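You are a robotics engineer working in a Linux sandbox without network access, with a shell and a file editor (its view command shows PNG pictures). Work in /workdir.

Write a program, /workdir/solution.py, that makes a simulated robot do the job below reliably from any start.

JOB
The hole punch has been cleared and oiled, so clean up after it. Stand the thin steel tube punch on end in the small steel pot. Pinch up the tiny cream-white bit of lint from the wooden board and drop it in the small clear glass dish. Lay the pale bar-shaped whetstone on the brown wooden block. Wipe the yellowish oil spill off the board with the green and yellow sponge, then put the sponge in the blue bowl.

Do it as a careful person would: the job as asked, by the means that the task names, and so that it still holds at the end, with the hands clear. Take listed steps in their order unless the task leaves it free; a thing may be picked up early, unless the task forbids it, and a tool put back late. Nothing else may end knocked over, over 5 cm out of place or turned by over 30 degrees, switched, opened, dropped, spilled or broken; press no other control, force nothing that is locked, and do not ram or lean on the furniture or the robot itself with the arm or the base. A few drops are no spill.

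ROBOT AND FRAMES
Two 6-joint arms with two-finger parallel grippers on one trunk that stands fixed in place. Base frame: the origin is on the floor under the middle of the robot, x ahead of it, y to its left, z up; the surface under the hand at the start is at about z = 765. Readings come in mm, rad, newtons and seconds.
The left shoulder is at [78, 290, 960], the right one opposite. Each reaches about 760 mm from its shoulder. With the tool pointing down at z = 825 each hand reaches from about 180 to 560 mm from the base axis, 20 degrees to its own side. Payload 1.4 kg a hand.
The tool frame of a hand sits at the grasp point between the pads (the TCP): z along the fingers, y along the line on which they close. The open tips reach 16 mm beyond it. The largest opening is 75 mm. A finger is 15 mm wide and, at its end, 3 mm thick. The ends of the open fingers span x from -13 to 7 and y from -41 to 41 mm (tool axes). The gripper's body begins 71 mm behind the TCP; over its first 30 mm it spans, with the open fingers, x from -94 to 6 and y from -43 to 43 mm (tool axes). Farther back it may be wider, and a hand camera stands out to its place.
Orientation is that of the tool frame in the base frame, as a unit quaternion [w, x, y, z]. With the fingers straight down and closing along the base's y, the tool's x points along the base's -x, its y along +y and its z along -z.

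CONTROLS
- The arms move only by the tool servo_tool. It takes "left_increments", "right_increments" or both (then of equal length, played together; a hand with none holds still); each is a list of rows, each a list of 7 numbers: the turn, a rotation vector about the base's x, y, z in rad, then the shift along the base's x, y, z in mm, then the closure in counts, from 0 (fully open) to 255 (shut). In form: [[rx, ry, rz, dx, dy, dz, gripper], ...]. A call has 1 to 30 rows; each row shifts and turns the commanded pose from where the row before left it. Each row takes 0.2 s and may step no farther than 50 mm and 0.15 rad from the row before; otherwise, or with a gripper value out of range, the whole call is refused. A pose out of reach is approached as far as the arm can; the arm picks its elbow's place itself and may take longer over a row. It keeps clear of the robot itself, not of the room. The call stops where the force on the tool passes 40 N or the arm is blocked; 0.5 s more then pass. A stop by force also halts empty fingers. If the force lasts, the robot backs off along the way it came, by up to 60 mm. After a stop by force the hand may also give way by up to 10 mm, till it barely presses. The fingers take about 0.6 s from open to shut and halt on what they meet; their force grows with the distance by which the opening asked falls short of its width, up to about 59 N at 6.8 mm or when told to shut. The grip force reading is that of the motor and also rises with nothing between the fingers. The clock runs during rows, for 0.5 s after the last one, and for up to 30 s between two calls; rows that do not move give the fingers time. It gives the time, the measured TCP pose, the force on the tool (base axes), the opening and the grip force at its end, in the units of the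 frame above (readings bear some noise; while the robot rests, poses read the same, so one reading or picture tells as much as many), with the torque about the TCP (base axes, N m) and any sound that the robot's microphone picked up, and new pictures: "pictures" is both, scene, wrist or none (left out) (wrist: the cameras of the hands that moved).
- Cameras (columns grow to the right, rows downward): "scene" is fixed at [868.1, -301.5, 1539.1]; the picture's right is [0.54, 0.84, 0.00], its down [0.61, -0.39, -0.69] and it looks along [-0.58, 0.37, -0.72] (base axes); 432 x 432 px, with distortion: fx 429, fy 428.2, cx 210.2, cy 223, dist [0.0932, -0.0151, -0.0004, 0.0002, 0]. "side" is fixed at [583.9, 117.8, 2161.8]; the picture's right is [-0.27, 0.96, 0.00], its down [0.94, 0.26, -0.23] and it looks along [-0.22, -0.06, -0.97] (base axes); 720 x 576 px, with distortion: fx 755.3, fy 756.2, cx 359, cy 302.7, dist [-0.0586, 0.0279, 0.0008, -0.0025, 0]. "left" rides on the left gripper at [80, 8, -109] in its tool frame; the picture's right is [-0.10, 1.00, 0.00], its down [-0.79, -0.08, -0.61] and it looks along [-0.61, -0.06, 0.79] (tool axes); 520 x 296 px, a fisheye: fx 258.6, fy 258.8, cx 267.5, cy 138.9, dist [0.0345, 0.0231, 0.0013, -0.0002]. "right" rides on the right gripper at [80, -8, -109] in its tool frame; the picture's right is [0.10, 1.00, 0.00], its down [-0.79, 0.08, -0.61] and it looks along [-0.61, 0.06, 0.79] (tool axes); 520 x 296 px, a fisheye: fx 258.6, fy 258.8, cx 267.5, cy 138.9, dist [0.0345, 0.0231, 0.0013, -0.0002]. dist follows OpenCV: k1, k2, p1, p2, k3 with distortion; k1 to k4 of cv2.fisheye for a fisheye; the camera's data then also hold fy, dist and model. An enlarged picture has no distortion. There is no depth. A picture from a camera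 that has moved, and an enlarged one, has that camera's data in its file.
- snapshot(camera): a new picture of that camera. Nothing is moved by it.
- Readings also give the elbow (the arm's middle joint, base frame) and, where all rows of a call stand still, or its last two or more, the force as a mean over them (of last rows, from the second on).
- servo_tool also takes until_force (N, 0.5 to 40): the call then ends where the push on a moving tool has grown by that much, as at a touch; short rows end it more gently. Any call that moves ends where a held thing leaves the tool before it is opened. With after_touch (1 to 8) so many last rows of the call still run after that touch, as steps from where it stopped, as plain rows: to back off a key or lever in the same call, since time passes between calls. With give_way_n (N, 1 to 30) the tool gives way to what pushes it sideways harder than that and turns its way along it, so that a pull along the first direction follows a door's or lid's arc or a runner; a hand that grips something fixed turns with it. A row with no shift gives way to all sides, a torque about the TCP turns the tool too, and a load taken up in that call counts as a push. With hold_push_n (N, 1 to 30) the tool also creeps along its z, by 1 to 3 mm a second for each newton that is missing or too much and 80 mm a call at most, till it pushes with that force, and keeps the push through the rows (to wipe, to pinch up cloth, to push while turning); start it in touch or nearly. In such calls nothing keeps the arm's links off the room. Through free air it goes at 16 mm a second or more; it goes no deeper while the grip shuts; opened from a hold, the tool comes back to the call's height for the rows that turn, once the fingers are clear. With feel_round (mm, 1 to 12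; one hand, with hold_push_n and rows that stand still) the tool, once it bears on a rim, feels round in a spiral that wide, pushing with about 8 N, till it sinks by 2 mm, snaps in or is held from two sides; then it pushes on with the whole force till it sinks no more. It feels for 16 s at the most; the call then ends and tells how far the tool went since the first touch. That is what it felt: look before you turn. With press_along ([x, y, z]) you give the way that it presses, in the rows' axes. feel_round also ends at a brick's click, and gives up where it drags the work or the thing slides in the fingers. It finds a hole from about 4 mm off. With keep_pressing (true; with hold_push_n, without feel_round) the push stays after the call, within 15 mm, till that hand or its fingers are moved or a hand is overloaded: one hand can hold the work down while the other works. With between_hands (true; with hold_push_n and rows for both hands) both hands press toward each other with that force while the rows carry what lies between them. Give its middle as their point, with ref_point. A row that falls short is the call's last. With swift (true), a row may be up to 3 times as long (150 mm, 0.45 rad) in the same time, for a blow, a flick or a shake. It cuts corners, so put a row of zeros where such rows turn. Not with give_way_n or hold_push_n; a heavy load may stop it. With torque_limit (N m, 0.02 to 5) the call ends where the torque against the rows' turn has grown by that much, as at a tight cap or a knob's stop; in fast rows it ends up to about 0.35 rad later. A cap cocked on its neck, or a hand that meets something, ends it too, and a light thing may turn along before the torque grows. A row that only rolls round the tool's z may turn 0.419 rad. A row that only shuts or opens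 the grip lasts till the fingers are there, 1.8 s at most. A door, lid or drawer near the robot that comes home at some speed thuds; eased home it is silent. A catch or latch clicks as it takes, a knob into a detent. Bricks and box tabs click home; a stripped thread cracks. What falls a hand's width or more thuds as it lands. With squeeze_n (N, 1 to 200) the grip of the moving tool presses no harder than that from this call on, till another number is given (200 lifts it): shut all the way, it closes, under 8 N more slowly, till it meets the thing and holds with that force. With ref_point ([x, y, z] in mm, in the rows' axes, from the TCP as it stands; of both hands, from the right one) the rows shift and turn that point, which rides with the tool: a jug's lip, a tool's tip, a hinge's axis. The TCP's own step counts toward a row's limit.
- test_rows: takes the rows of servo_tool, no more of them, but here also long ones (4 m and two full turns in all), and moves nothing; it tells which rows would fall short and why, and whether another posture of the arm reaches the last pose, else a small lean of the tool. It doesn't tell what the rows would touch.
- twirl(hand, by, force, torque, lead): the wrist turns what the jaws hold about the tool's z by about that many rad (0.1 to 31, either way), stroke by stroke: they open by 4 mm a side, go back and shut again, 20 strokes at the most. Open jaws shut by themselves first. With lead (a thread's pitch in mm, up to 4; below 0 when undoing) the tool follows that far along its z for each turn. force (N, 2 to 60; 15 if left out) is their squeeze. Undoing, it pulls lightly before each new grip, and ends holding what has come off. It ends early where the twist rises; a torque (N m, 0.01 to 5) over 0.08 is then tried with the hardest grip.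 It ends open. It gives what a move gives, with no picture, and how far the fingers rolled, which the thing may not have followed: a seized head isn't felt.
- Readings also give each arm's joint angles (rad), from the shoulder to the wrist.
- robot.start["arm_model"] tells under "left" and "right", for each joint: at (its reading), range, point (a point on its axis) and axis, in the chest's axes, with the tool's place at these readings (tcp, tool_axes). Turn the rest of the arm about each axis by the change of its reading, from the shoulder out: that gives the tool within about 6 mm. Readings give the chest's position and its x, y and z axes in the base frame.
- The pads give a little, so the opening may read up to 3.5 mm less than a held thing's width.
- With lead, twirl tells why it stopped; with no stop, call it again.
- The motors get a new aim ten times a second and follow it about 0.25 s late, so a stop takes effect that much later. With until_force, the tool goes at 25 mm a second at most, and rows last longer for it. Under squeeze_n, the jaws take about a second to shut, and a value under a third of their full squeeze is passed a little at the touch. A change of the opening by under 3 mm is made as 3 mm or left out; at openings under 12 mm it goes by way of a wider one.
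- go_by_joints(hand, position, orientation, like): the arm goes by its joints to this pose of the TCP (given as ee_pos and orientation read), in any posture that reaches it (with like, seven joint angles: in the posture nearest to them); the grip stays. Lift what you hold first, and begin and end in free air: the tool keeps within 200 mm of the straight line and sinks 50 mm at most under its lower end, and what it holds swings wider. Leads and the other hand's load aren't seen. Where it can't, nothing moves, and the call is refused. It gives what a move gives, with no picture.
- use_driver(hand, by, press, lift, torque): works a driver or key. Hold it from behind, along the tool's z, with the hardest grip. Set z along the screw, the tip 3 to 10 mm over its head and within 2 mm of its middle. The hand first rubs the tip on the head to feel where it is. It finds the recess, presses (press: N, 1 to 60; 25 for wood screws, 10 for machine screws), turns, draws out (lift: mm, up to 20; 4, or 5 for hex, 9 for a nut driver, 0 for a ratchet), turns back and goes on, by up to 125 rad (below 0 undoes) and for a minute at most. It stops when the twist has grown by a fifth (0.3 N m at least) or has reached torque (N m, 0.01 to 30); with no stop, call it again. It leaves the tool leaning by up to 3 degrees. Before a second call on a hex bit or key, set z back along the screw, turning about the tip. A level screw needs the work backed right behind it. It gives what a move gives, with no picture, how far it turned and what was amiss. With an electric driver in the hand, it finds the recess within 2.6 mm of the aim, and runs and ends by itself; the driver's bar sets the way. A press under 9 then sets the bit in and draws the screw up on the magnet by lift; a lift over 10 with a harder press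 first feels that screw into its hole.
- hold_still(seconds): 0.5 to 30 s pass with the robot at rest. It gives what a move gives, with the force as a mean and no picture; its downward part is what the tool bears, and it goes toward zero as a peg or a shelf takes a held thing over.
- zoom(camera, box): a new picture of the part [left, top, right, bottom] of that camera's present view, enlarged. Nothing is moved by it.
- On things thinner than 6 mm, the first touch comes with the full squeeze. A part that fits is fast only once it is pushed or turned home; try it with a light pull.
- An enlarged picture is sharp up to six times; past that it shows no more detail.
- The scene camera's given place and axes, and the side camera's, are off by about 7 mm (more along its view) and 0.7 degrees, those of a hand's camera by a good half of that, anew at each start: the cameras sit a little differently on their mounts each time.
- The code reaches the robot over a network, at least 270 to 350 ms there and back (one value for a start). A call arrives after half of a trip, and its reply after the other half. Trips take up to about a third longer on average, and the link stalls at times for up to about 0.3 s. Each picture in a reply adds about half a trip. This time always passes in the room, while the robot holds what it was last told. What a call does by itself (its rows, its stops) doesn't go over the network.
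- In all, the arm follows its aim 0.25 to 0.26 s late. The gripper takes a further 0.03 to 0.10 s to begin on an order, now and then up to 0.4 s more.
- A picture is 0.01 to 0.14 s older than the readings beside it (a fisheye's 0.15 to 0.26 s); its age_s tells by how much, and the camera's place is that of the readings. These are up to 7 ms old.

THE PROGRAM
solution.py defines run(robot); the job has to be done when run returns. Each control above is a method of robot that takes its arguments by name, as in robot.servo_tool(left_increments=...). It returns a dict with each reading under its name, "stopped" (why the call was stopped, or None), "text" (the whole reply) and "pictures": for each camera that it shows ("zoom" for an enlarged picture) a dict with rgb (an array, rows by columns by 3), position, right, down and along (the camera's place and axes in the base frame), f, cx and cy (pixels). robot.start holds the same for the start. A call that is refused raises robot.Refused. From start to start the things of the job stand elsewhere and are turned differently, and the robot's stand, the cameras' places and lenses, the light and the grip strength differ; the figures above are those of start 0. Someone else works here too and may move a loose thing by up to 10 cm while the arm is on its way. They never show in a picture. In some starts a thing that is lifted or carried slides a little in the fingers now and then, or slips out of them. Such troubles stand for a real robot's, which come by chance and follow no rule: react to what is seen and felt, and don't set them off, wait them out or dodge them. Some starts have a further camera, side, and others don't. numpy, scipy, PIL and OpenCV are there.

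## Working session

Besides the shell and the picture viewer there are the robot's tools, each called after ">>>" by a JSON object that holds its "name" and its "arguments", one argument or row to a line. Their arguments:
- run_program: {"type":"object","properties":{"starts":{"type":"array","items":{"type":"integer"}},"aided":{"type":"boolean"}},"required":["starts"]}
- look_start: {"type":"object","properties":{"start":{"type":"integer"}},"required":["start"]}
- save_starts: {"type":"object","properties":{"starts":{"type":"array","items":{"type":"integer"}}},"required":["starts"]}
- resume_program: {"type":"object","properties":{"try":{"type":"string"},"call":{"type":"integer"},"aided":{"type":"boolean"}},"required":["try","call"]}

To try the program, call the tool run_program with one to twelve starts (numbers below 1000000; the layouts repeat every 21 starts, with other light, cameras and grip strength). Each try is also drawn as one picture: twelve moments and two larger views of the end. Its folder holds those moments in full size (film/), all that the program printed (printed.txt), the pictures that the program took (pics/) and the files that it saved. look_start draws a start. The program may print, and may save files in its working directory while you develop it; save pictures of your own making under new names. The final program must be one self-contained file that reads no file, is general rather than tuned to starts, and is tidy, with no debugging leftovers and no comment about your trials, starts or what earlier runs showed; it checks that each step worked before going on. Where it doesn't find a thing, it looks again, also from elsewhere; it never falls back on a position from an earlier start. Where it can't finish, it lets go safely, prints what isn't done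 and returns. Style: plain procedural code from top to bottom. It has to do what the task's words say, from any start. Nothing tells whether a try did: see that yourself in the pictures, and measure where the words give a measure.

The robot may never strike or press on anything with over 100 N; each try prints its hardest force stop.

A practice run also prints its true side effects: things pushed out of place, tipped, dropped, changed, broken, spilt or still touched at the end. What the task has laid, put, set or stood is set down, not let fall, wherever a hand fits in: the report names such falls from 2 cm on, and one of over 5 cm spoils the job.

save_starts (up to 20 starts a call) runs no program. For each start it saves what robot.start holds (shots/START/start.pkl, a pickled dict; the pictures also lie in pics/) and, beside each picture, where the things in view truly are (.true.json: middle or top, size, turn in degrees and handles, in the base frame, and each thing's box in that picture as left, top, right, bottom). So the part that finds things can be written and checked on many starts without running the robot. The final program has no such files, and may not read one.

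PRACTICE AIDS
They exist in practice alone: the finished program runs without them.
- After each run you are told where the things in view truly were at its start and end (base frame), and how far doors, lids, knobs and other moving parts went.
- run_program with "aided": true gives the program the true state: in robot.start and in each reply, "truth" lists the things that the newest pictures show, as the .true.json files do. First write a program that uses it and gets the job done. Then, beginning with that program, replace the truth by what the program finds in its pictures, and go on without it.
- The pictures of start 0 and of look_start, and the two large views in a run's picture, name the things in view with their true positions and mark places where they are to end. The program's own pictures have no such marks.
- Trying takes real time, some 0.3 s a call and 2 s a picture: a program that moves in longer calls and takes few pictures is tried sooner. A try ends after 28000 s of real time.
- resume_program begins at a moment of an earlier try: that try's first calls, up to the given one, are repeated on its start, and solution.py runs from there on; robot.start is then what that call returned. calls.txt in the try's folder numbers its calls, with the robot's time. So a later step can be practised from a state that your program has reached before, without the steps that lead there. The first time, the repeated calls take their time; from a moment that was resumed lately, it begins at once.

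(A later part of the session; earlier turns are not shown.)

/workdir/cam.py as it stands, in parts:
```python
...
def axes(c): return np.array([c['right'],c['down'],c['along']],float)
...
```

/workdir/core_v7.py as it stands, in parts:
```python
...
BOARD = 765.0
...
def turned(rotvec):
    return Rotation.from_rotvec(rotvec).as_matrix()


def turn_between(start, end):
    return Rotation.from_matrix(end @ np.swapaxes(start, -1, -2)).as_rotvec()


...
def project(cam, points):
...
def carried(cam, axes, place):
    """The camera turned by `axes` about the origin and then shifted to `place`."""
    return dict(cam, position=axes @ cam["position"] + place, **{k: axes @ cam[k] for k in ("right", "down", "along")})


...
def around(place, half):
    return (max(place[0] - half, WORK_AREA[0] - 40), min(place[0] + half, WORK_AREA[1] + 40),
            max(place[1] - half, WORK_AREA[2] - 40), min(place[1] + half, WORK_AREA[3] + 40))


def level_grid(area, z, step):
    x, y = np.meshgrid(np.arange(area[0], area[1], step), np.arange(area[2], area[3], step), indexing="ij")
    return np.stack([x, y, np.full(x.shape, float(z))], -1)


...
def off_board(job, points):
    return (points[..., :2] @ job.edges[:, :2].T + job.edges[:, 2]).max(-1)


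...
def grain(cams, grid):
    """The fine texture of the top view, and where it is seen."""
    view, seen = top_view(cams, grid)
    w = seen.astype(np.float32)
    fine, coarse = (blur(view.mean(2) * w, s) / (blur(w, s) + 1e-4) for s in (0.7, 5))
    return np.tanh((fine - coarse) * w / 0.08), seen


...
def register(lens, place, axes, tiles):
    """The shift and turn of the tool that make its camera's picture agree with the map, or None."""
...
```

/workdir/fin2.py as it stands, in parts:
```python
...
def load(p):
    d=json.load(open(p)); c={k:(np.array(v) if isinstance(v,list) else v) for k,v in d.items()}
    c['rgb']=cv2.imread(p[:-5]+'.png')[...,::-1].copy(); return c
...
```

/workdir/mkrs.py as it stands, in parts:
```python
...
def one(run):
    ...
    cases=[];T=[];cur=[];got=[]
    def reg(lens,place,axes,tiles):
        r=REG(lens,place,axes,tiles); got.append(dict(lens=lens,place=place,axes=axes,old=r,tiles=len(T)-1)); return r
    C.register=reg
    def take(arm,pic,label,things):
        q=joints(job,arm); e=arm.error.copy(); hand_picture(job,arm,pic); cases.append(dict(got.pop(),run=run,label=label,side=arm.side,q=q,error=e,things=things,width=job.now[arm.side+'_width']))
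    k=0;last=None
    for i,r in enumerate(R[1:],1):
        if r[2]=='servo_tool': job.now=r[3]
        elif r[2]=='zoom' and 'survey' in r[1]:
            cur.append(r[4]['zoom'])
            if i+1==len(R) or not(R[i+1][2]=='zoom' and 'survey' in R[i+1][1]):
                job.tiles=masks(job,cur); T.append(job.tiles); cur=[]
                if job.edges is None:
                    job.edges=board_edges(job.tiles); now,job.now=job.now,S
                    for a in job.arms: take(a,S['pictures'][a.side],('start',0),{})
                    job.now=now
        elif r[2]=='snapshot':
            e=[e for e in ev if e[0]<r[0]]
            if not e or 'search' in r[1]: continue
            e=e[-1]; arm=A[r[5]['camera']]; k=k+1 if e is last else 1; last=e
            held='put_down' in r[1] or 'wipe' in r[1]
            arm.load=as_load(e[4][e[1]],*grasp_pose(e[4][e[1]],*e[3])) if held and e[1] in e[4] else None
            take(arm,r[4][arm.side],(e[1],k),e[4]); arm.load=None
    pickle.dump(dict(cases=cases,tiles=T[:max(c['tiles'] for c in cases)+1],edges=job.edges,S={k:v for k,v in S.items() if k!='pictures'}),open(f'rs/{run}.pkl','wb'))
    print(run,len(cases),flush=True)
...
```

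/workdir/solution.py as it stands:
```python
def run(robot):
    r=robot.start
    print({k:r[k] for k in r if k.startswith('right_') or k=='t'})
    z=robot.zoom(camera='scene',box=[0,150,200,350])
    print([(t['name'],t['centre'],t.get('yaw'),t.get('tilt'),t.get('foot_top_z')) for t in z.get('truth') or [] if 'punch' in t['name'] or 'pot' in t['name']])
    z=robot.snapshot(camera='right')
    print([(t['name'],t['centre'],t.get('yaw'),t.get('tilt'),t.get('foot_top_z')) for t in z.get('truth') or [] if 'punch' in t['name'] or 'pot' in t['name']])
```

```bash
cd /workdir; cat > rv2.py <<'E'
from core_v7 import *
import core_v7 as C
def spots_and_fits(cam,tiles,grid,board,half,search,stride):
    mine,seen=grain([cam],grid); mapped,known=grain(tiles,grid); usable=seen&known&board
    mapped=cv2.copyMakeBorder(mapped,search,search,search,search,cv2.BORDER_CONSTANT); out=[]
    for i,j in itertools.product(range(half,grid.shape[0]-half,stride),range(half,grid.shape[1]-half,stride)):
        patch=np.s_[i-half:i+half+1,j-half:j+half+1]
        if usable[patch].mean()<0.85: continue
        fit=cv2.matchTemplate(mapped[i-half:i+half+2*search+1,j-half:j+half+2*search+1],mine[patch],cv2.TM_CCOEFF_NORMED)
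        _,peak,_,(b,a)=cv2.minMaxLoc(fit)
        if 0<a<2*search and 0<b<2*search:
            da,db=((lo-hi)/(2*(lo+hi-2*peak)-1e-9) for lo,hi in ((fit[a-1,b],fit[a+1,b]),(fit[a,b-1],fit[a,b+1])))
        else: da=db=0; peak=0
        out.append((grid[i,j],fit,[a+da-search,b+db-search],peak))
    return [np.array(x) for x in zip(*out)] if len(out)>=10 else None
STAGES=((2.5,12,26,5,4),(2.5,12,8,6,2.5),(1.25,18,5,10,1.5))
def v2(lens,place,axes,job,spread,lam=1.0,margin=10,info=None,stages=STAGES,N=1500,pw=2.0):
    def camera(c): return carried(lens,turned(c[3:])@axes,place+c[:3])
    change=np.zeros(6); area=around(place+70*axes[:,2],230+(place[2]-BOARD)/2); rng=np.random.default_rng(0)
    for step,half,search,stride,tol in stages:
        grid=level_grid(area,BOARD,step); cam=camera(change)
        r=spots_and_fits(cam,job.tiles,grid,off_board(job,grid)<margin,half,search,stride)
        if r is None: return None
        spots,fits,shifts,peaks=r; shifts=shifts*step; good=np.flatnonzero(peaks>0.4)
        if len(good)<10: return None
        ray=spots-cam['position']; v=np.concatenate([np.broadcast_to(np.eye(3),(len(spots),3,3)),np.cross(np.eye(3),(spots-place)[:,None])],1)
        M=(v-ray[:,None]*v[...,2:]/ray[:,None,2:])[...,:2].transpose(0,2,1)*spread   # P,2,6
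        pick=rng.choice(good,(N,3)); A=M[pick].reshape(N,6,6); b=shifts[pick].reshape(N,6,1); u=change/spread
        At=A.transpose(0,2,1); T=np.linalg.solve(At@A+np.eye(6)*(tol/2)**2,At@b-(tol/2)**2*u[:,None])[...,0]; T[0]=0
        pred=np.einsum('pij,nj->npi',M,T); at=(pred/step+search).round().astype(int); ins=((at>=0)&(at<=2*search)).all(2); at=at.clip(0,2*search)
        f=fits[np.arange(len(spots)),at[...,0],at[...,1]]*ins
        score=f.clip(0).sum(1)*1.0 if pw==1 else (f.clip(0)**pw).sum(1)*2
        score=score-lam*((T+u)**2).sum(1); k=score.argmax()
        agree=(np.linalg.norm(pred[k]-shifts,axis=1)<tol)&(peaks>0.4)
        if agree.sum()<8: return None
        pixels=project(cam,spots[agree]); tgt=spots[agree]+np.c_[shifts[agree],np.zeros(agree.sum())]
        s=least_squares(lambda c: np.r_[(project(camera(c),tgt)-pixels).ravel(),1.5*c/spread],change+T[k]*spread,loss='soft_l1',x_scale=[2]*3+[0.01]*3)
        change=s.x
        if info is not None: info.append((len(spots),len(good),int(agree.sum()),float(f[k].mean())))
    if info is not None: info.append(np.sqrt(np.diag(np.linalg.inv(s.jac.T@s.jac))))
    return change
def v0(lens,place,axes,job,spread,info=None): return C.register(lens,place,axes,job.tiles)
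E
cat > ev.py <<'E'
import sys,glob,pickle,cv2,time,os
cv2.setNumThreads(1)
from rv2 import *
import rv2
np.set_printoptions(suppress=True,linewidth=200,precision=1)
BIG=np.r_[[6]*3,[0.02]*3]; START=np.r_[[25]*3,[0.06]*3]
def one(a):
    p,var,labels,n=a; D=pickle.load(open(p,'rb')); out={}; f=eval(var,vars(rv2))
    for i,c in enumerate(D['cases']):
        if c['label'] not in labels: continue
        job=SimpleNamespace(tiles=D['tiles'][c['tiles']],edges=D['edges'],things=c['things']); rng=np.random.default_rng(i); res=[]
        for k in range(n):
            d=rng.normal(0,1,6)*np.r_[[2.5]*3,[0.012]*3]*(k>0); pl,ax=c['place']+d[:3],turned(d[3:])@c['axes']; info=[]
            r=f(c['lens'],pl,ax,job,START if c['label'][0]=='start' else BIG,info=info)
            res.append((None if r is None else np.r_[d[:3]+r[:3],np.degrees(turn_between(c['axes'],turned(r[3:])@ax))],info))
        out[c['run'],i,c['label']]=res
    return out
if __name__=='__main__':
    from multiprocessing import Pool
    name,var,labels,n,sl=sys.argv[1:6]; labels=[(l.rstrip('01234'),int(l[-1])) for l in labels.split(',')]; t=time.time()
    with Pool(2) as P: R=P.map(one,[(p,var,labels,int(n)) for p in eval('sorted(glob.glob("rs/*.pkl"))['+sl+']')],1)
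    out=pickle.load(open(f'v/ev_{name}.pkl','rb')) if os.path.exists(f'v/ev_{name}.pkl') else {}
    for r in R: out.update(r)
    pickle.dump(out,open(f'v/ev_{name}.pkl','wb')); print(name,round(time.time()-t),'s')
E
cat > evs.py <<'E'
import sys,pickle,numpy as np,collections
np.set_printoptions(suppress=True,linewidth=200,precision=1)
for name in sys.argv[1:]:
    D=pickle.load(open(f'v/ev_{name}.pkl','rb')); G=collections.defaultdict(list)
    for k,v in D.items(): G[k[2]].append([r[0] for r in v])
    for lab in sorted(G):
        n=sum(len(v) for v in G[lab]); fail=sum(r is None for v in G[lab] for r in v); sp=[];mag=[]
        for v in G[lab]:
            a=np.array([r for r in v if r is not None])
            if len(a)>1: d=a[:,None]-a; sp.append((np.linalg.norm(d[...,:3],axis=2).max(),np.linalg.norm(d[...,3:],axis=2).max()))
            for r in a: mag.append((np.linalg.norm(r[:3]),np.linalg.norm(r[3:])))
        sp,mag=np.array(sp),np.array(mag)
        print(name,lab,n,'fail',fail,'spread mm',np.percentile(sp[:,0],[50,90,100]),'deg',np.percentile(sp[:,1],[50,90,100]),'size mm',np.percentile(mag[:,0],[50,90,100]),'deg',np.percentile(mag[:,1],[50,90,100]))
E
export OMP_NUM_THREADS=1 OPENBLAS_NUM_THREADS=1; python ev.py v0 v0 punch2,punch4,stone2 2 :: ; python ev.py v2 v2 punch2,punch4,stone2 2 ::; python evs.py v0 v2
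```

```text
v0 107 s
v2 153 s
v0 ('punch', 2) 120 fail 9 spread mm [1.5 4.8 6.7] deg [0.6 1.7 4.7] size mm [ 2.5  5.6 10.4] deg [0.7 1.9 6.4]
v0 ('punch', 4) 68 fail 8 spread mm [0.7 2.5 9.7] deg [0.1 0.5 2.1] size mm [ 2.3  5.6 13.2] deg [0.4 1.  3.4]
v0 ('stone', 2) 116 fail 34 spread mm [0.3 1.2 2.7] deg [0.1 0.5 1.1] size mm [2.2 4.1 5.7] deg [0.4 0.9 1.5]
v2 ('punch', 2) 120 fail 0 spread mm [1.4 3.3 4.5] deg [0.7 1.4 1.9] size mm [2.  4.7 6.5] deg [0.7 1.5 3. ]
v2 ('punch', 4) 68 fail 8 spread mm [0.5 1.5 3.8] deg [0.1 0.3 0.8] size mm [ 2.6  5.4 13.6] deg [0.3 0.9 3.3]
v2 ('stone', 2) 116 fail 12 spread mm [0.5 1.1 6.7] deg [0.2 0.5 1.8] size mm [ 2.2  4.3 13.2] deg [0.4 0.8 1.9]
```

```bash
cd /workdir; export OMP_NUM_THREADS=1 OPENBLAS_NUM_THREADS=1; python ev.py v2n "lambda *a,**k: v2(*a,margin=1000,**k)" punch2,punch3,punch4,stone2 2 ::; python ev.py v2 v2 punch3 2 ::;  python ev.py v0 v0 punch3 2 ::; python evs.py v0 v2 v2n
```

```text
v2n 227 s
v2 80 s
v0 71 s
v0 ('punch', 2) 120 fail 9 spread mm [1.5 4.8 6.7] deg [0.6 1.7 4.7] size mm [ 2.5  5.6 10.4] deg [0.7 1.9 6.4]
v0 ('punch', 3) 102 fail 5 spread mm [0.6 3.4 7.2] deg [0.1 0.5 0.9] size mm [ 6.8 11.8 18.7] deg [1.3 2.5 4.5]
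v0 ('punch', 4) 68 fail 8 spread mm [0.7 2.5 9.7] deg [0.1 0.5 2.1] size mm [ 2.3  5.6 13.2] deg [0.4 1.  3.4]
v0 ('stone', 2) 116 fail 34 spread mm [0.3 1.2 2.7] deg [0.1 0.5 1.1] size mm [2.2 4.1 5.7] deg [0.4 0.9 1.5]
v2 ('punch', 2) 120 fail 0 spread mm [1.4 3.3 4.5] deg [0.7 1.4 1.9] size mm [2.  4.7 6.5] deg [0.7 1.5 3. ]
v2 ('punch', 3) 102 fail 5 spread mm [ 0.7  2.5 10.4] deg [0.2 0.5 1.7] size mm [ 6.8 11.5 20.4] deg [1.3 2.3 4.1]
v2 ('punch', 4) 68 fail 8 spread mm [0.5 1.5 3.8] deg [0.1 0.3 0.8] size mm [ 2.6  5.4 13.6] deg [0.3 0.9 3.3]
v2 ('stone', 2) 116 fail 12 spread mm [0.5 1.1 6.7] deg [0.2 0.5 1.8] size mm [ 2.2  4.3 13.2] deg [0.4 0.8 1.9]
v2n ('punch', 2) 120 fail 0 spread mm [1.1 2.7 4.8] deg [0.5 1.7 2.5] size mm [2.3 4.5 8.1] deg [0.7 1.8 3. ]
v2n ('punch', 3) 102 fail 4 spread mm [ 0.7  2.8 11. ] deg [0.1 0.5 1.1] size mm [ 6.8 11.1 19. ] deg [1.3 2.2 4.4]
v2n ('punch', 4) 68 fail 2 spread mm [0.4 1.7 9.5] deg [0.1 0.4 1.2] size mm [ 2.2  4.6 13.6] deg [0.3 0.8 3.3]
v2n ('stone', 2) 116 fail 12 spread mm [0.4 1.  6.7] deg [0.2 0.4 1.8] size mm [ 2.2  4.2 13.2] deg [0.4 0.8 1.9]
```

```bash
cd /workdir; for r in 52509 115518; do awk '{printf "%s %s %s;", $1,$2,$4}' runs/050_start$r/calls.txt | sed 's/servo_tool/sv/g; s/snapshot/SN/g' | sed -E 's/([0-9]+ [0-9.]+ zoom;){3,}/ZZZ;/g' | cut -c500-1900; echo; ls runs/050_start$r/pics | grep -E "(left|right).png" | tr '\n' ' '; echo; ls runs/050_start$r/film | tr '\n' ' '; echo; done
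```

```text
v;62 135.8 sv;63 137.4 sv;64 139.8 sv;65 144.4 sv;ZZZ;75 159.9 sv;76 160.1 SN;77 161.4 zoom;78 163.4 sv;79 163.7 SN;80 165.3 zoom;81 167.4 sv;82 169.2 sv;83 170.5 sv;84 172.5 sv;85 173.9 sv;86 175.3 sv;87 177.7 sv;88 179.5 sv;89 184.5 sv;ZZZ;99 199.9 sv;100 200.2 SN;101 202.0 zoom;102 203.9 sv;103 204.2 SN;104 205.2 zoom;105 207.4 sv;106 209.3 sv;107 211.1 sv;108 212.3 sv;109 213.7 sv;110 216.1 sv;111 217.9 sv;112 223.0 sv;ZZZ;122 238.4 sv;123 238.7 SN;124 240.2 zoom;125 242.2 sv;126 242.5 SN;127 243.5 zoom;128 245.7 sv;129 247.7 sv;130 249.5 sv;131 251.1 sv;132 256.5 sv;133 261.1 sv;134 261.4 SN;135 261.9 zoom;136 266.7 sv;ZZZ;146 274.4 sv;147 278.6 sv;148 280.1 sv;149 282.6 sv;150 284.2 sv;151 289.5 sv;ZZZ;161 305.6 sv;162 305.9 SN;163 307.4 zoom;164 309.5 sv;165 309.8 SN;166 310.9 zoom;167 312.9 sv;168 313.9 sv;169 315.7 sv;170 317.3 sv;171 318.9 sv;172 324.3 sv;173 328.9 sv;174 329.2 SN;175 334.7 sv;176 336.3 sv;177 338.7 sv;178 342.9 sv;ZZZ;188 353.2 sv;189 353.5 SN;190 357.2 sv;191 357.5 SN;192 360.8 sv;193 362.6 sv;194 364.4 sv;195 367.9 sv;196 370.2 sv;197 373.1 sv;198 374.6 sv;199 376.5 sv;200 378.5 sv;201 384.5 sv;202 386.7 sv;203 388.5 sv;204 390.7 sv;205 391.0 zoom;206 394.8 sv;207 395.1 SN;208 396.3 zoom;209 398.4 sv;210 398.7 SN;211 401.6 sv;212 403.8 sv;213 405.4 sv;214 407.9 sv;215 411.8 sv;ZZZ;

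000_left.png 000_right.png 015_right.png 017_right.png 029_right.png 032_right.png 052_left.png 054_left.png 070_left.png 073_left.png 092_right.png 095_right.png 119_right.png 122_right.png 145_right.png 148_right.png 157_right.png 188_right.png 191_right.png 201_right.png 217_left.png 219_left.png 237_left.png 240_left.png 
00_0s.png 01_53s.png 02_75s.png 03_100s.png 04_121s.png 05_144s.png 06_169s.png 07_211s.png 08_251s.png 09_306s.png 10_363s.png 11_416s.png 
6 134.4 sv;57 136.1 sv;58 138.6 sv;59 143.4 sv;ZZZ;66 158.5 sv;67 158.9 SN;68 160.4 zoom;69 162.6 sv;70 162.9 SN;71 164.0 zoom;72 166.3 sv;73 168.2 sv;74 170.1 sv;75 171.6 sv;76 173.2 sv;77 175.8 sv;78 177.8 sv;79 182.1 sv;ZZZ;86 196.4 sv;87 196.9 SN;88 198.3 zoom;89 200.5 sv;90 200.9 SN;91 201.9 zoom;92 203.8 sv;93 205.7 sv;94 207.7 sv;95 209.3 sv;96 214.7 sv;97 219.6 sv;98 219.9 SN;99 221.0 zoom;100 226.8 sv;101 228.6 sv;102 231.0 sv;103 236.4 sv;ZZZ;110 248.2 sv;111 248.5 SN;112 252.3 sv;113 252.8 SN;114 256.6 sv;115 258.5 sv;116 260.4 sv;117 264.7 sv;118 267.0 sv;119 271.2 sv;120 273.0 sv;121 274.8 sv;122 276.9 sv;123 283.0 sv;124 285.4 sv;125 287.4 sv;126 289.8 sv;127 290.1 zoom;128 293.5 sv;129 293.9 SN;130 295.0 zoom;131 297.2 sv;132 297.6 SN;133 300.3 sv;134 302.6 sv;135 304.4 sv;136 306.9 sv;137 310.9 sv;ZZZ;

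000_left.png 000_right.png 012_right.png 014_right.png 026_right.png 029_right.png 046_left.png 048_left.png 064_left.png 067_left.png 083_left.png 086_left.png 106_left.png 109_left.png 119_left.png 133_left.png 136_left.png 154_left.png 157_left.png 
00_0s.png 01_40s.png 02_63s.png 03_75s.png 04_104s.png 05_118s.png 06_143s.png 07_168s.png 08_208s.png 09_236s.png 10_283s.png 11_314s.png 
```

```bash
cd /workdir; python -c "
import cv2,numpy as np
A='runs/050_start52509/';B='runs/050_start115518/'
r=lambda p:cv2.imread(p)
top=np.hstack([r(A+'pics/'+f+'_right.png') for f in ('095','122','148')]); mid=np.hstack([r(B+'pics/'+f+'_left.png') for f in ('083','086','109')])
F=[r(A+'film/06_169s.png'),r(A+'film/07_211s.png'),r(B+'film/07_168s.png'),r(B+'film/08_208s.png')]; print([f.shape for f in F])
bot=np.hstack([cv2.resize(f[f.shape[0]//3:,:f.shape[0]],(390,260)) for f in F])
cv2.imwrite('v/a.png',np.vstack([top,mid,bot]))"
```

```text
[(400, 640, 3), (400, 640, 3), (400, 640, 3), (400, 640, 3)]
```

View /workdir/v/a.png

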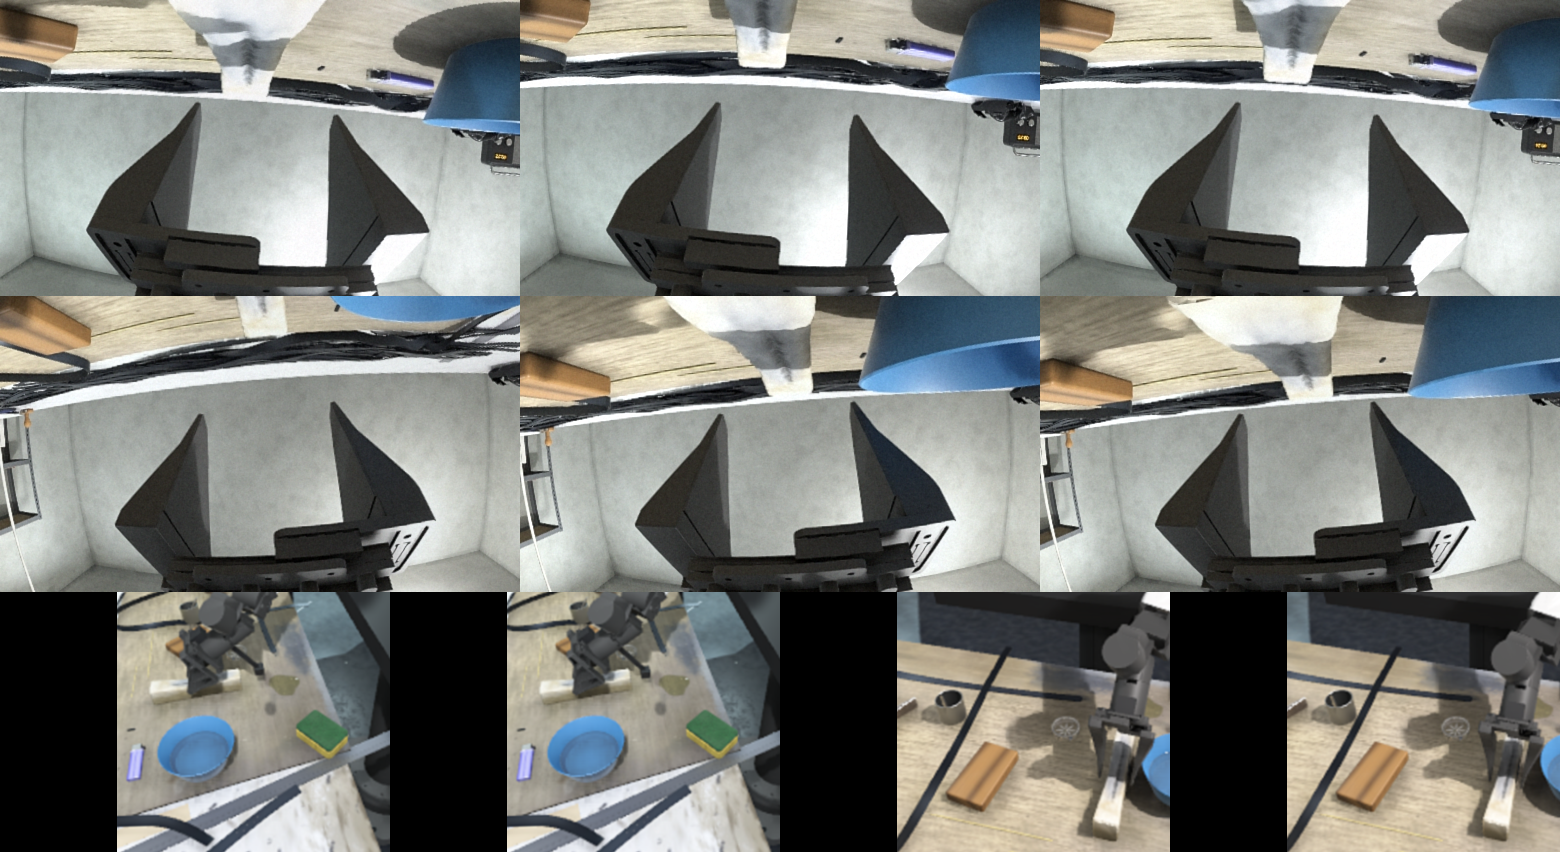

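```bash
cd /workdir; python - <<'E'
import pickle,numpy as np
np.set_printoptions(suppress=True,linewidth=200,precision=1)
D=pickle.load(open('v/ev_v2n.pkl','rb')); O=pickle.load(open('v/ev_v0.pkl','rb'))
rows=[]
for k,v in D.items():
    ok=[r for r in v if r[0] is not None]
    if not ok: print('FAIL',k,[r[1] for r in v][0]); continue
    n=min(r[1][2][2] for r in ok); a=np.array([r[0] for r in ok]); d=a[0]-a[-1]
    rows.append((n,k,ok[0][1][2],a[0],np.linalg.norm(d[:3]),np.linalg.norm(d[3:]),len(ok),ok[0][1][3]))
for r in sorted(rows,key=lambda r:r[0])[:34]: print(r[0],r[1][0],r[1][2],r[2][:3],round(r[2][3],2),r[3],'spread %.1f %.1f'%r[4:6],r[6],'sd',r[7][:3])
print()
for r in sorted(rows,key=lambda r:-r[4]-3*r[5])[:10]: print(r[0],r[1][0],r[1][2],r[2][:3],round(r[2][3],2),r[3],'spread %.1f %.1f'%r[4:6],r[6],'sd',r[7][:3])
E
```

```text
FAIL ('030_start88', 12, ('stone', 2)) [(98, 82, 8, 0.21684227883815765)]
FAIL ('035_start149', 11, ('stone', 2)) []
FAIL ('051_start52509', 11, ('stone', 2)) [(123, 103, 12, 0.26253414154052734)]
8 017_start77 ('stone', 2) (100, 51, 47) 0.45 [ 0.9 -3.   0.5  0.   0.2  0.4] spread 6.7 1.8 2 sd [0.5 0.5 0.2]
12 030_start88 ('punch', 3) (372, 63, 12) 0.17 [ -2.3   2.  -18.7   0.4   2.4   1.4] spread 0.0 0.0 1 sd [1.9 2.1 2.2]
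13 030_start88 ('punch', 4) (232, 24, 13) 0.03 [ 0.4  2.  -7.8 -0.5  0.1  0.7] spread 9.5 1.2 2 sd [2.7 1.6 1.9]
14 035_start155 ('punch', 3) (316, 37, 14) 0.13 [ 5.1  2.2 -3.2  0.3 -0.3  2. ] spread 0.0 0.0 1 sd [2.8 3.3 2.6]
15 023_start88 ('punch', 3) (354, 51, 15) 0.13 [-6.3  3.6 -7.3 -0.8  1.3  1.7] spread 0.0 0.0 1 sd [3.  3.  3.3]
19 023_start107 ('punch', 3) (304, 160, 120) 0.37 [-0.9  1.2  2.3 -0.2  0.   1.1] spread 11.0 1.1 2 sd [0.8 1.1 0.6]
21 023_start102 ('stone', 2) (154, 42, 21) 0.18 [ 2.3 -0.2 -1.5  0.1 -0.1 -0.4] spread 0.8 0.2 2 sd [0.8 0.9 0.3]
22 051_start52509 ('stone', 2) (219, 57, 22) 0.16 [-2.6 10.6  7.5  1.1  0.4 -0.1] spread 0.0 0.0 1 sd [1.2 1.6 0.8]
24 035_start157 ('stone', 2) (134, 30, 24) 0.16 [ 1.  -3.1 -2.6 -0.9 -0.1 -0.2] spread 1.8 0.4 2 sd [1.6 1.  1.1]
26 021_start130 ('stone', 2) (95, 31, 26) 0.31 [ 0.3 -1.6  0.2  0.2 -0.1 -0.2] spread 0.0 0.0 1 sd [0.6 0.6 0.2]
27 023_start51 ('punch', 3) (247, 83, 37) 0.28 [-1.9 -4.3  0.2 -0.7 -1.8  0.7] spread 3.9 0.8 2 sd [1.6 1.5 1.5]
30 023_start51 ('punch', 2) (438, 133, 45) 0.21 [ 3.  -0.1  4.9  0.8  0.5  0.4] spread 1.4 1.0 2 sd [0.5 0.9 0.5]
31 016_start68 ('stone', 2) (126, 36, 31) 0.25 [-3.8 -1.   1.   0.2 -0.5  0.5] spread 0.0 0.0 1 sd [0.6 0.6 0.2]
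33 021_start109 ('punch', 2) (452, 95, 33) 0.21 [1.  1.4 1.6 0.3 0.2 1.1] spread 2.7 1.5 2 sd [0.5 0.7 0.6]
34 051_start52509 ('stone', 2) (271, 50, 34) 0.21 [10.6  0.8  3.5  0.   1.2 -1.4] spread 0.0 0.0 1 sd [0.8 1.2 0.7]
38 021_start130 ('punch', 3) (316, 67, 38) 0.13 [-5.2 -2.6 -3.6  0.5  1.7 -0.6] spread 7.7 1.1 2 sd [1.6 2.2 1.3]
40 016_start64 ('punch', 2) (351, 126, 66) 0.31 [ 0.7  2.   0.5  0.1 -0.6  0.6] spread 1.8 1.3 2 sd [0.4 0.5 0.6]
40 035_start155 ('punch', 2) (352, 169, 88) 0.38 [ 1.3  5.2 -1.2 -1.1 -0.1  0. ] spread 1.4 1.3 2 sd [0.3 0.3 0.4]
40 051_start115518 ('punch', 2) (351, 121, 67) 0.3 [-1.1  1.  -3.5 -1.3 -0.9  0.1] spread 3.7 2.5 2 sd [0.3 0.6 0.7]
41 035_start151 ('punch', 2) (431, 120, 63) 0.25 [-0.1 -0.1  0.1  0.5 -0.5  0.8] spread 1.7 0.8 2 sd [0.4 0.5 0.8]
42 020_start88 ('punch', 3) (221, 62, 42) 0.34 [-7.3  6.3 -9.1  0.5  0.7  0.5] spread 0.7 0.3 2 sd [2.8 1.4 2.1]
42 023_start60 ('stone', 2) (158, 53, 42) 0.3 [ 2.4  0.9  2.1 -0.4  0.1 -0.7] spread 0.0 0.0 1 sd [0.7 0.5 0.3]
43 016_start71 ('punch', 2) (320, 146, 76) 0.37 [ 1.4  2.7  1.5  0.2 -0.4  0.2] spread 2.7 2.2 2 sd [0.4 0.5 0.5]
43 030_start135 ('punch', 2) (427, 124, 74) 0.26 [ 2.6  3.2 -0.9 -0.8 -0.4  0.2] spread 3.8 1.7 2 sd [0.3 0.3 0.4]
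44 021_start109 ('punch', 4) (162, 61, 44) 0.38 [-2.5  1.2  1.   0.2  0.1 -0. ] spread 0.0 0.0 1 sd [2.2 1.1 1.3]
44 023_start93 ('stone', 2) (110, 51, 44) 0.4 [ 2.3 -1.1  0.4 -0.2  0.3 -0.3] spread 1.0 0.5 2 sd [0.5 0.5 0.2]
45 021_start109 ('stone', 2) (149, 65, 45) 0.4 [ 1.1  1.3  1.3 -0.2  0.4 -0.2] spread 0.0 0.0 1 sd [0.5 0.5 0.2]
45 023_start107 ('stone', 2) (121, 55, 45) 0.36 [ 2.2 -0.9  0.3  0.   0.1  0.3] spread 1.0 0.7 2 sd [0.6 0.5 0.3]
46 051_start115518 ('stone', 2) (165, 54, 46) 0.33 [ 0.7  0.4 -0.4  0.1  0.8  0.2] spread 0.1 0.1 2 sd [0.5 0.5 0.3]
47 023_start88 ('stone', 2) (169, 79, 47) 0.42 [ 0.4  2.   0.6  0.   0.2 -0.2] spread 1.0 0.3 2 sd [0.5 0.7 0.3]
47 035_start151 ('punch', 4) (121, 68, 49) 0.47 [-2.6  2.1  3.  -0.1 -0.1 -0.6] spread 0.6 0.2 2 sd [2.2 0.9 1.3]
48 030_start135 ('stone', 2) (143, 70, 48) 0.38 [ 1.1  0.7  0.5  0.2 -0.2  0.2] spread 0.6 0.1 2 sd [0.5 0.7 0.3]
50 023_start102 ('stone', 2) (162, 62, 50) 0.31 [ 1.1  0.5  1.1 -0.1  0.4  0.1] spread 1.1 0.5 2 sd [0.7 0.6 0.6]
50 023_start88 ('punch', 4) (212, 91, 50) 0.28 [-0.1  0.5  0.9  0.1  0.  -0. ] spread 0.0 0.0 1 sd [1.4 1.1 0.9]

19 023_start107 ('punch', 3) (304, 160, 120) 0.37 [-0.9  1.2  2.3 -0.2  0.   1.1] spread 11.0 1.1 2 sd [0.8 1.1 0.6]
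13 030_start88 ('punch', 4) (232, 24, 13) 0.03 [ 0.4  2.  -7.8 -0.5  0.1  0.7] spread 9.5 1.2 2 sd [2.7 1.6 1.9]
8 017_start77 ('stone', 2) (100, 51, 47) 0.45 [ 0.9 -3.   0.5  0.   0.2  0.4] spread 6.7 1.8 2 sd [0.5 0.5 0.2]
51 021_start102 ('punch', 2) (427, 178, 51) 0.3 [-0.3 -2.4 -2.7  0.3 -0.5  0.6] spread 4.8 2.2 2 sd [0.5 0.8 1.6]
40 051_start115518 ('punch', 2) (351, 121, 67) 0.3 [-1.1  1.  -3.5 -1.3 -0.9  0.1] spread 3.7 2.5 2 sd [0.3 0.6 0.7]
38 021_start130 ('punch', 3) (316, 67, 38) 0.13 [-5.2 -2.6 -3.6  0.5  1.7 -0.6] spread 7.7 1.1 2 sd [1.6 2.2 1.3]
43 016_start71 ('punch', 2) (320, 146, 76) 0.37 [ 1.4  2.7  1.5  0.2 -0.4  0.2] spread 2.7 2.2 2 sd [0.4 0.5 0.5]
66 030_start102 ('punch', 2) (404, 163, 66) 0.35 [-0.3  1.8 -0.6 -0.1 -0.1  0.5] spread 3.5 1.8 2 sd [0.4 0.7 1.4]
43 030_start135 ('punch', 2) (427, 124, 74) 0.26 [ 2.6  3.2 -0.9 -0.8 -0.4  0.2] spread 3.8 1.7 2 sd [0.3 0.3 0.4]
60 035_start154 ('punch', 2) (406, 140, 81) 0.3 [ 0.3  0.9 -0.6 -0.8  0.4  0.2] spread 2.4 1.9 2 sd [0.3 0.4 0.3]
```

```bash
cd /workdir && ls && wc -l core.py && diff core.py core_v7.py && cp core.py solution.py && cat rv2.py && cat ev.py evs.py
```

```text
b1.txt
bench.py
cam.py
cmdtrace.py
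core.py
core015.py
core016.py
core021.py
core_v1.py
core_v2.py
core_v3.py
core_v4.py
core_v5.py
core_v6.py
core_v7.py
d1.py
d10.py
d11.py
d12.py
d13.py
d14.py
d15.py
d16.py
d17.py
d18.py
d19.py
d2.py
d20.py
d21.py
d22.py
d23.py
d24.py
d25.py
d26.py
d27.py
d28.py
d29.py
d3.py
d30.py
d31.py
d32.py
d33.py
d34.py
d35.py
d4.py
d40.py
d42.py
d43.py
d44.py
d45.py
d46.pkl
d46.py
d5.py
d50.py
d51.py
d52.py
d53.py
d54.py
d55.py
d56.py
d57.py
d6.py
d7.py
d8.py
d9.py
data.py
devlib.py
ds
e1.py
e2.py
e3.py
ev.py
evs.py
fin.py
fin2.py
jq.py
kin.py
lg.sh
mk41.py
mkprobe.py
mkrs.py
mont.py
o1.txt
o2.txt
obs.pkl
pick.py
pics
r1.py
r2.py
r3.py
r4.py
r5.py
r6.py
ref.npy
ref.py
reg.py
replay.py
rg.py
rs
runs
rv.py
rv2.py
see.py
sets.py
shim.py
shim2.py
shots
sm.sh
solution.py
start0
tab.py
ur.py
ur2.py
v
1105 core.py
from core_v7 import *
import core_v7 as C
def spots_and_fits(cam,tiles,grid,board,half,search,stride):
    mine,seen=grain([cam],grid); mapped,known=grain(tiles,grid); usable=seen&known&board
    mapped=cv2.copyMakeBorder(mapped,search,search,search,search,cv2.BORDER_CONSTANT); out=[]
    for i,j in itertools.product(range(half,grid.shape[0]-half,stride),range(half,grid.shape[1]-half,stride)):
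        patch=np.s_[i-half:i+half+1,j-half:j+half+1]
        if usable[patch].mean()<0.85: continue
        fit=cv2.matchTemplate(mapped[i-half:i+half+2*search+1,j-half:j+half+2*search+1],mine[patch],cv2.TM_CCOEFF_NORMED)
        _,peak,_,(b,a)=cv2.minMaxLoc(fit)
        if 0<a<2*search and 0<b<2*search:
            da,db=((lo-hi)/(2*(lo+hi-2*peak)-1e-9) for lo,hi in ((fit[a-1,b],fit[a+1,b]),(fit[a,b-1],fit[a,b+1])))
        else: da=db=0; peak=0
        out.append((grid[i,j],fit,[a+da-search,b+db-search],peak))
    return [np.array(x) for x in zip(*out)] if len(out)>=10 else None
STAGES=((2.5,12,26,5,4),(2.5,12,8,6,2.5),(1.25,18,5,10,1.5))
def v2(lens,place,axes,job,spread,lam=1.0,margin=10,info=None,stages=STAGES,N=1500,pw=2.0):
    def camera(c): return carried(lens,turned(c[3:])@axes,place+c[:3])
    change=np.zeros(6); area=around(place+70*axes[:,2],230+(place[2]-BOARD)/2); rng=np.random.default_rng(0)
    for step,half,search,stride,tol in stages:
        grid=level_grid(area,BOARD,step); cam=camera(change)
        r=spots_and_fits(cam,job.tiles,grid,off_board(job,grid)<margin,half,search,stride)
        if r is None: return None
        spots,fits,shifts,peaks=r; shifts=shifts*step; good=np.flatnonzero(peaks>0.4)
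        if len(good)<10: return None
        ray=spots-cam['position']; v=np.concatenate([np.broadcast_to(np.eye(3),(len(spots),3,3)),np.cross(np.eye(3),(spots-place)[:,None])],1)
        M=(v-ray[:,None]*v[...,2:]/ray[:,None,2:])[...,:2].transpose(0,2,1)*spread   # P,2,6
        pick=rng.choice(good,(N,3)); A=M[pick].reshape(N,6,6); b=shifts[pick].reshape(N,6,1); u=change/spread
        At=A.transpose(0,2,1); T=np.linalg.solve(At@A+np.eye(6)*(tol/2)**2,At@b-(tol/2)**2*u[:,None])[...,0]; T[0]=0
        pred=np.einsum('pij,nj->npi',M,T); at=(pred/step+search).round().astype(int); ins=((at>=0)&(at<=2*search)).all(2); at=at.clip(0,2*search)
        f=fits[np.arange(len(spots)),at[...,0],at[...,1]]*ins
        score=f.clip(0).sum(1)*1.0 if pw==1 else (f.clip(0)**pw).sum(1)*2
        score=score-lam*((T+u)**2).sum(1); k=score.argmax()
        agree=(np.linalg.norm(pred[k]-shifts,axis=1)<tol)&(peaks>0.4)
        if agree.sum()<8: return None
        pixels=project(cam,spots[agree]); tgt=spots[agree]+np.c_[shifts[agree],np.zeros(agree.sum())]
        s=least_squares(lambda c: np.r_[(project(camera(c),tgt)-pixels).ravel(),1.5*c/spread],change+T[k]*spread,loss='soft_l1',x_scale=[2]*3+[0.01]*3)
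        change=s.x
        if info is not None: info.append((len(spots),len(good),int(agree.sum()),float(f[k].mean())))
    if info is not None: info.append(np.sqrt(np.diag(np.linalg.inv(s.jac.T@s.jac))))
    return change
def v0(lens,place,axes,job,spread,info=None): return C.register(lens,place,axes,job.tiles)
import sys,glob,pickle,cv2,time,os
cv2.setNumThreads(1)
from rv2 import *
import rv2
np.set_printoptions(suppress=True,linewidth=200,precision=1)
BIG=np.r_[[6]*3,[0.02]*3]; START=np.r_[[25]*3,[0.06]*3]
def one(a):
    p,var,labels,n=a; D=pickle.load(open(p,'rb')); out={}; f=eval(var,vars(rv2))
    for i,c in enumerate(D['cases']):
        if c['label'] not in labels: continue
        job=SimpleNamespace(tiles=D['tiles'][c['tiles']],edges=D['edges'],things=c['things']); rng=np.random.default_rng(i); res=[]
        for k in range(n):
            d=rng.normal(0,1,6)*np.r_[[2.5]*3,[0.012]*3]*(k>0); pl,ax=c['place']+d[:3],turned(d[3:])@c['axes']; info=[]
            r=f(c['lens'],pl,ax,job,START if c['label'][0]=='start' else BIG,info=info)
            res.append((None if r is None else np.r_[d[:3]+r[:3],np.degrees(turn_between(c['axes'],turned(r[3:])@ax))],info))
        out[c['run'],i,c['label']]=res
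    return out
if __name__=='__main__':
    from multiprocessing import Pool
    name,var,labels,n,sl=sys.argv[1:6]; labels=[(l.rstrip('01234'),int(l[-1])) for l in labels.split(',')]; t=time.time()
    with Pool(2) as P: R=P.map(one,[(p,var,labels,int(n)) for p in eval('sorted(glob.glob("rs/*.pkl"))['+sl+']')],1)
    out=pickle.load(open(f'v/ev_{name}.pkl','rb')) if os.path.exists(f'v/ev_{name}.pkl') else {}
    for r in R: out.update(r)
    pickle.dump(out,open(f'v/ev_{name}.pkl','wb')); print(name,round(time.time()-t),'s')
import sys,pickle,numpy as np,collections
np.set_printoptions(suppress=True,linewidth=200,precision=1)
for name in sys.argv[1:]:
    D=pickle.load(open(f'v/ev_{name}.pkl','rb')); G=collections.defaultdict(list)
    for k,v in D.items(): G[k[2]].append([r[0] for r in v])
    for lab in sorted(G):
        n=sum(len(v) for v in G[lab]); fail=sum(r is None for v in G[lab] for r in v); sp=[];mag=[]
        for v in G[lab]:
            a=np.array([r for r in v if r is not None])
            if len(a)>1: d=a[:,None]-a; sp.append((np.linalg.norm(d[...,:3],axis=2).max(),np.linalg.norm(d[...,3:],axis=2).max()))
            for r in a: mag.append((np.linalg.norm(r[:3]),np.linalg.norm(r[3:])))
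        sp,mag=np.array(sp),np.array(mag)
        print(name,lab,n,'fail',fail,'spread mm',np.percentile(sp[:,0],[50,90,100]),'deg',np.percentile(sp[:,1],[50,90,100]),'size mm',np.percentile(mag[:,0],[50,90,100]),'deg',np.percentile(mag[:,1],[50,90,100]))
```

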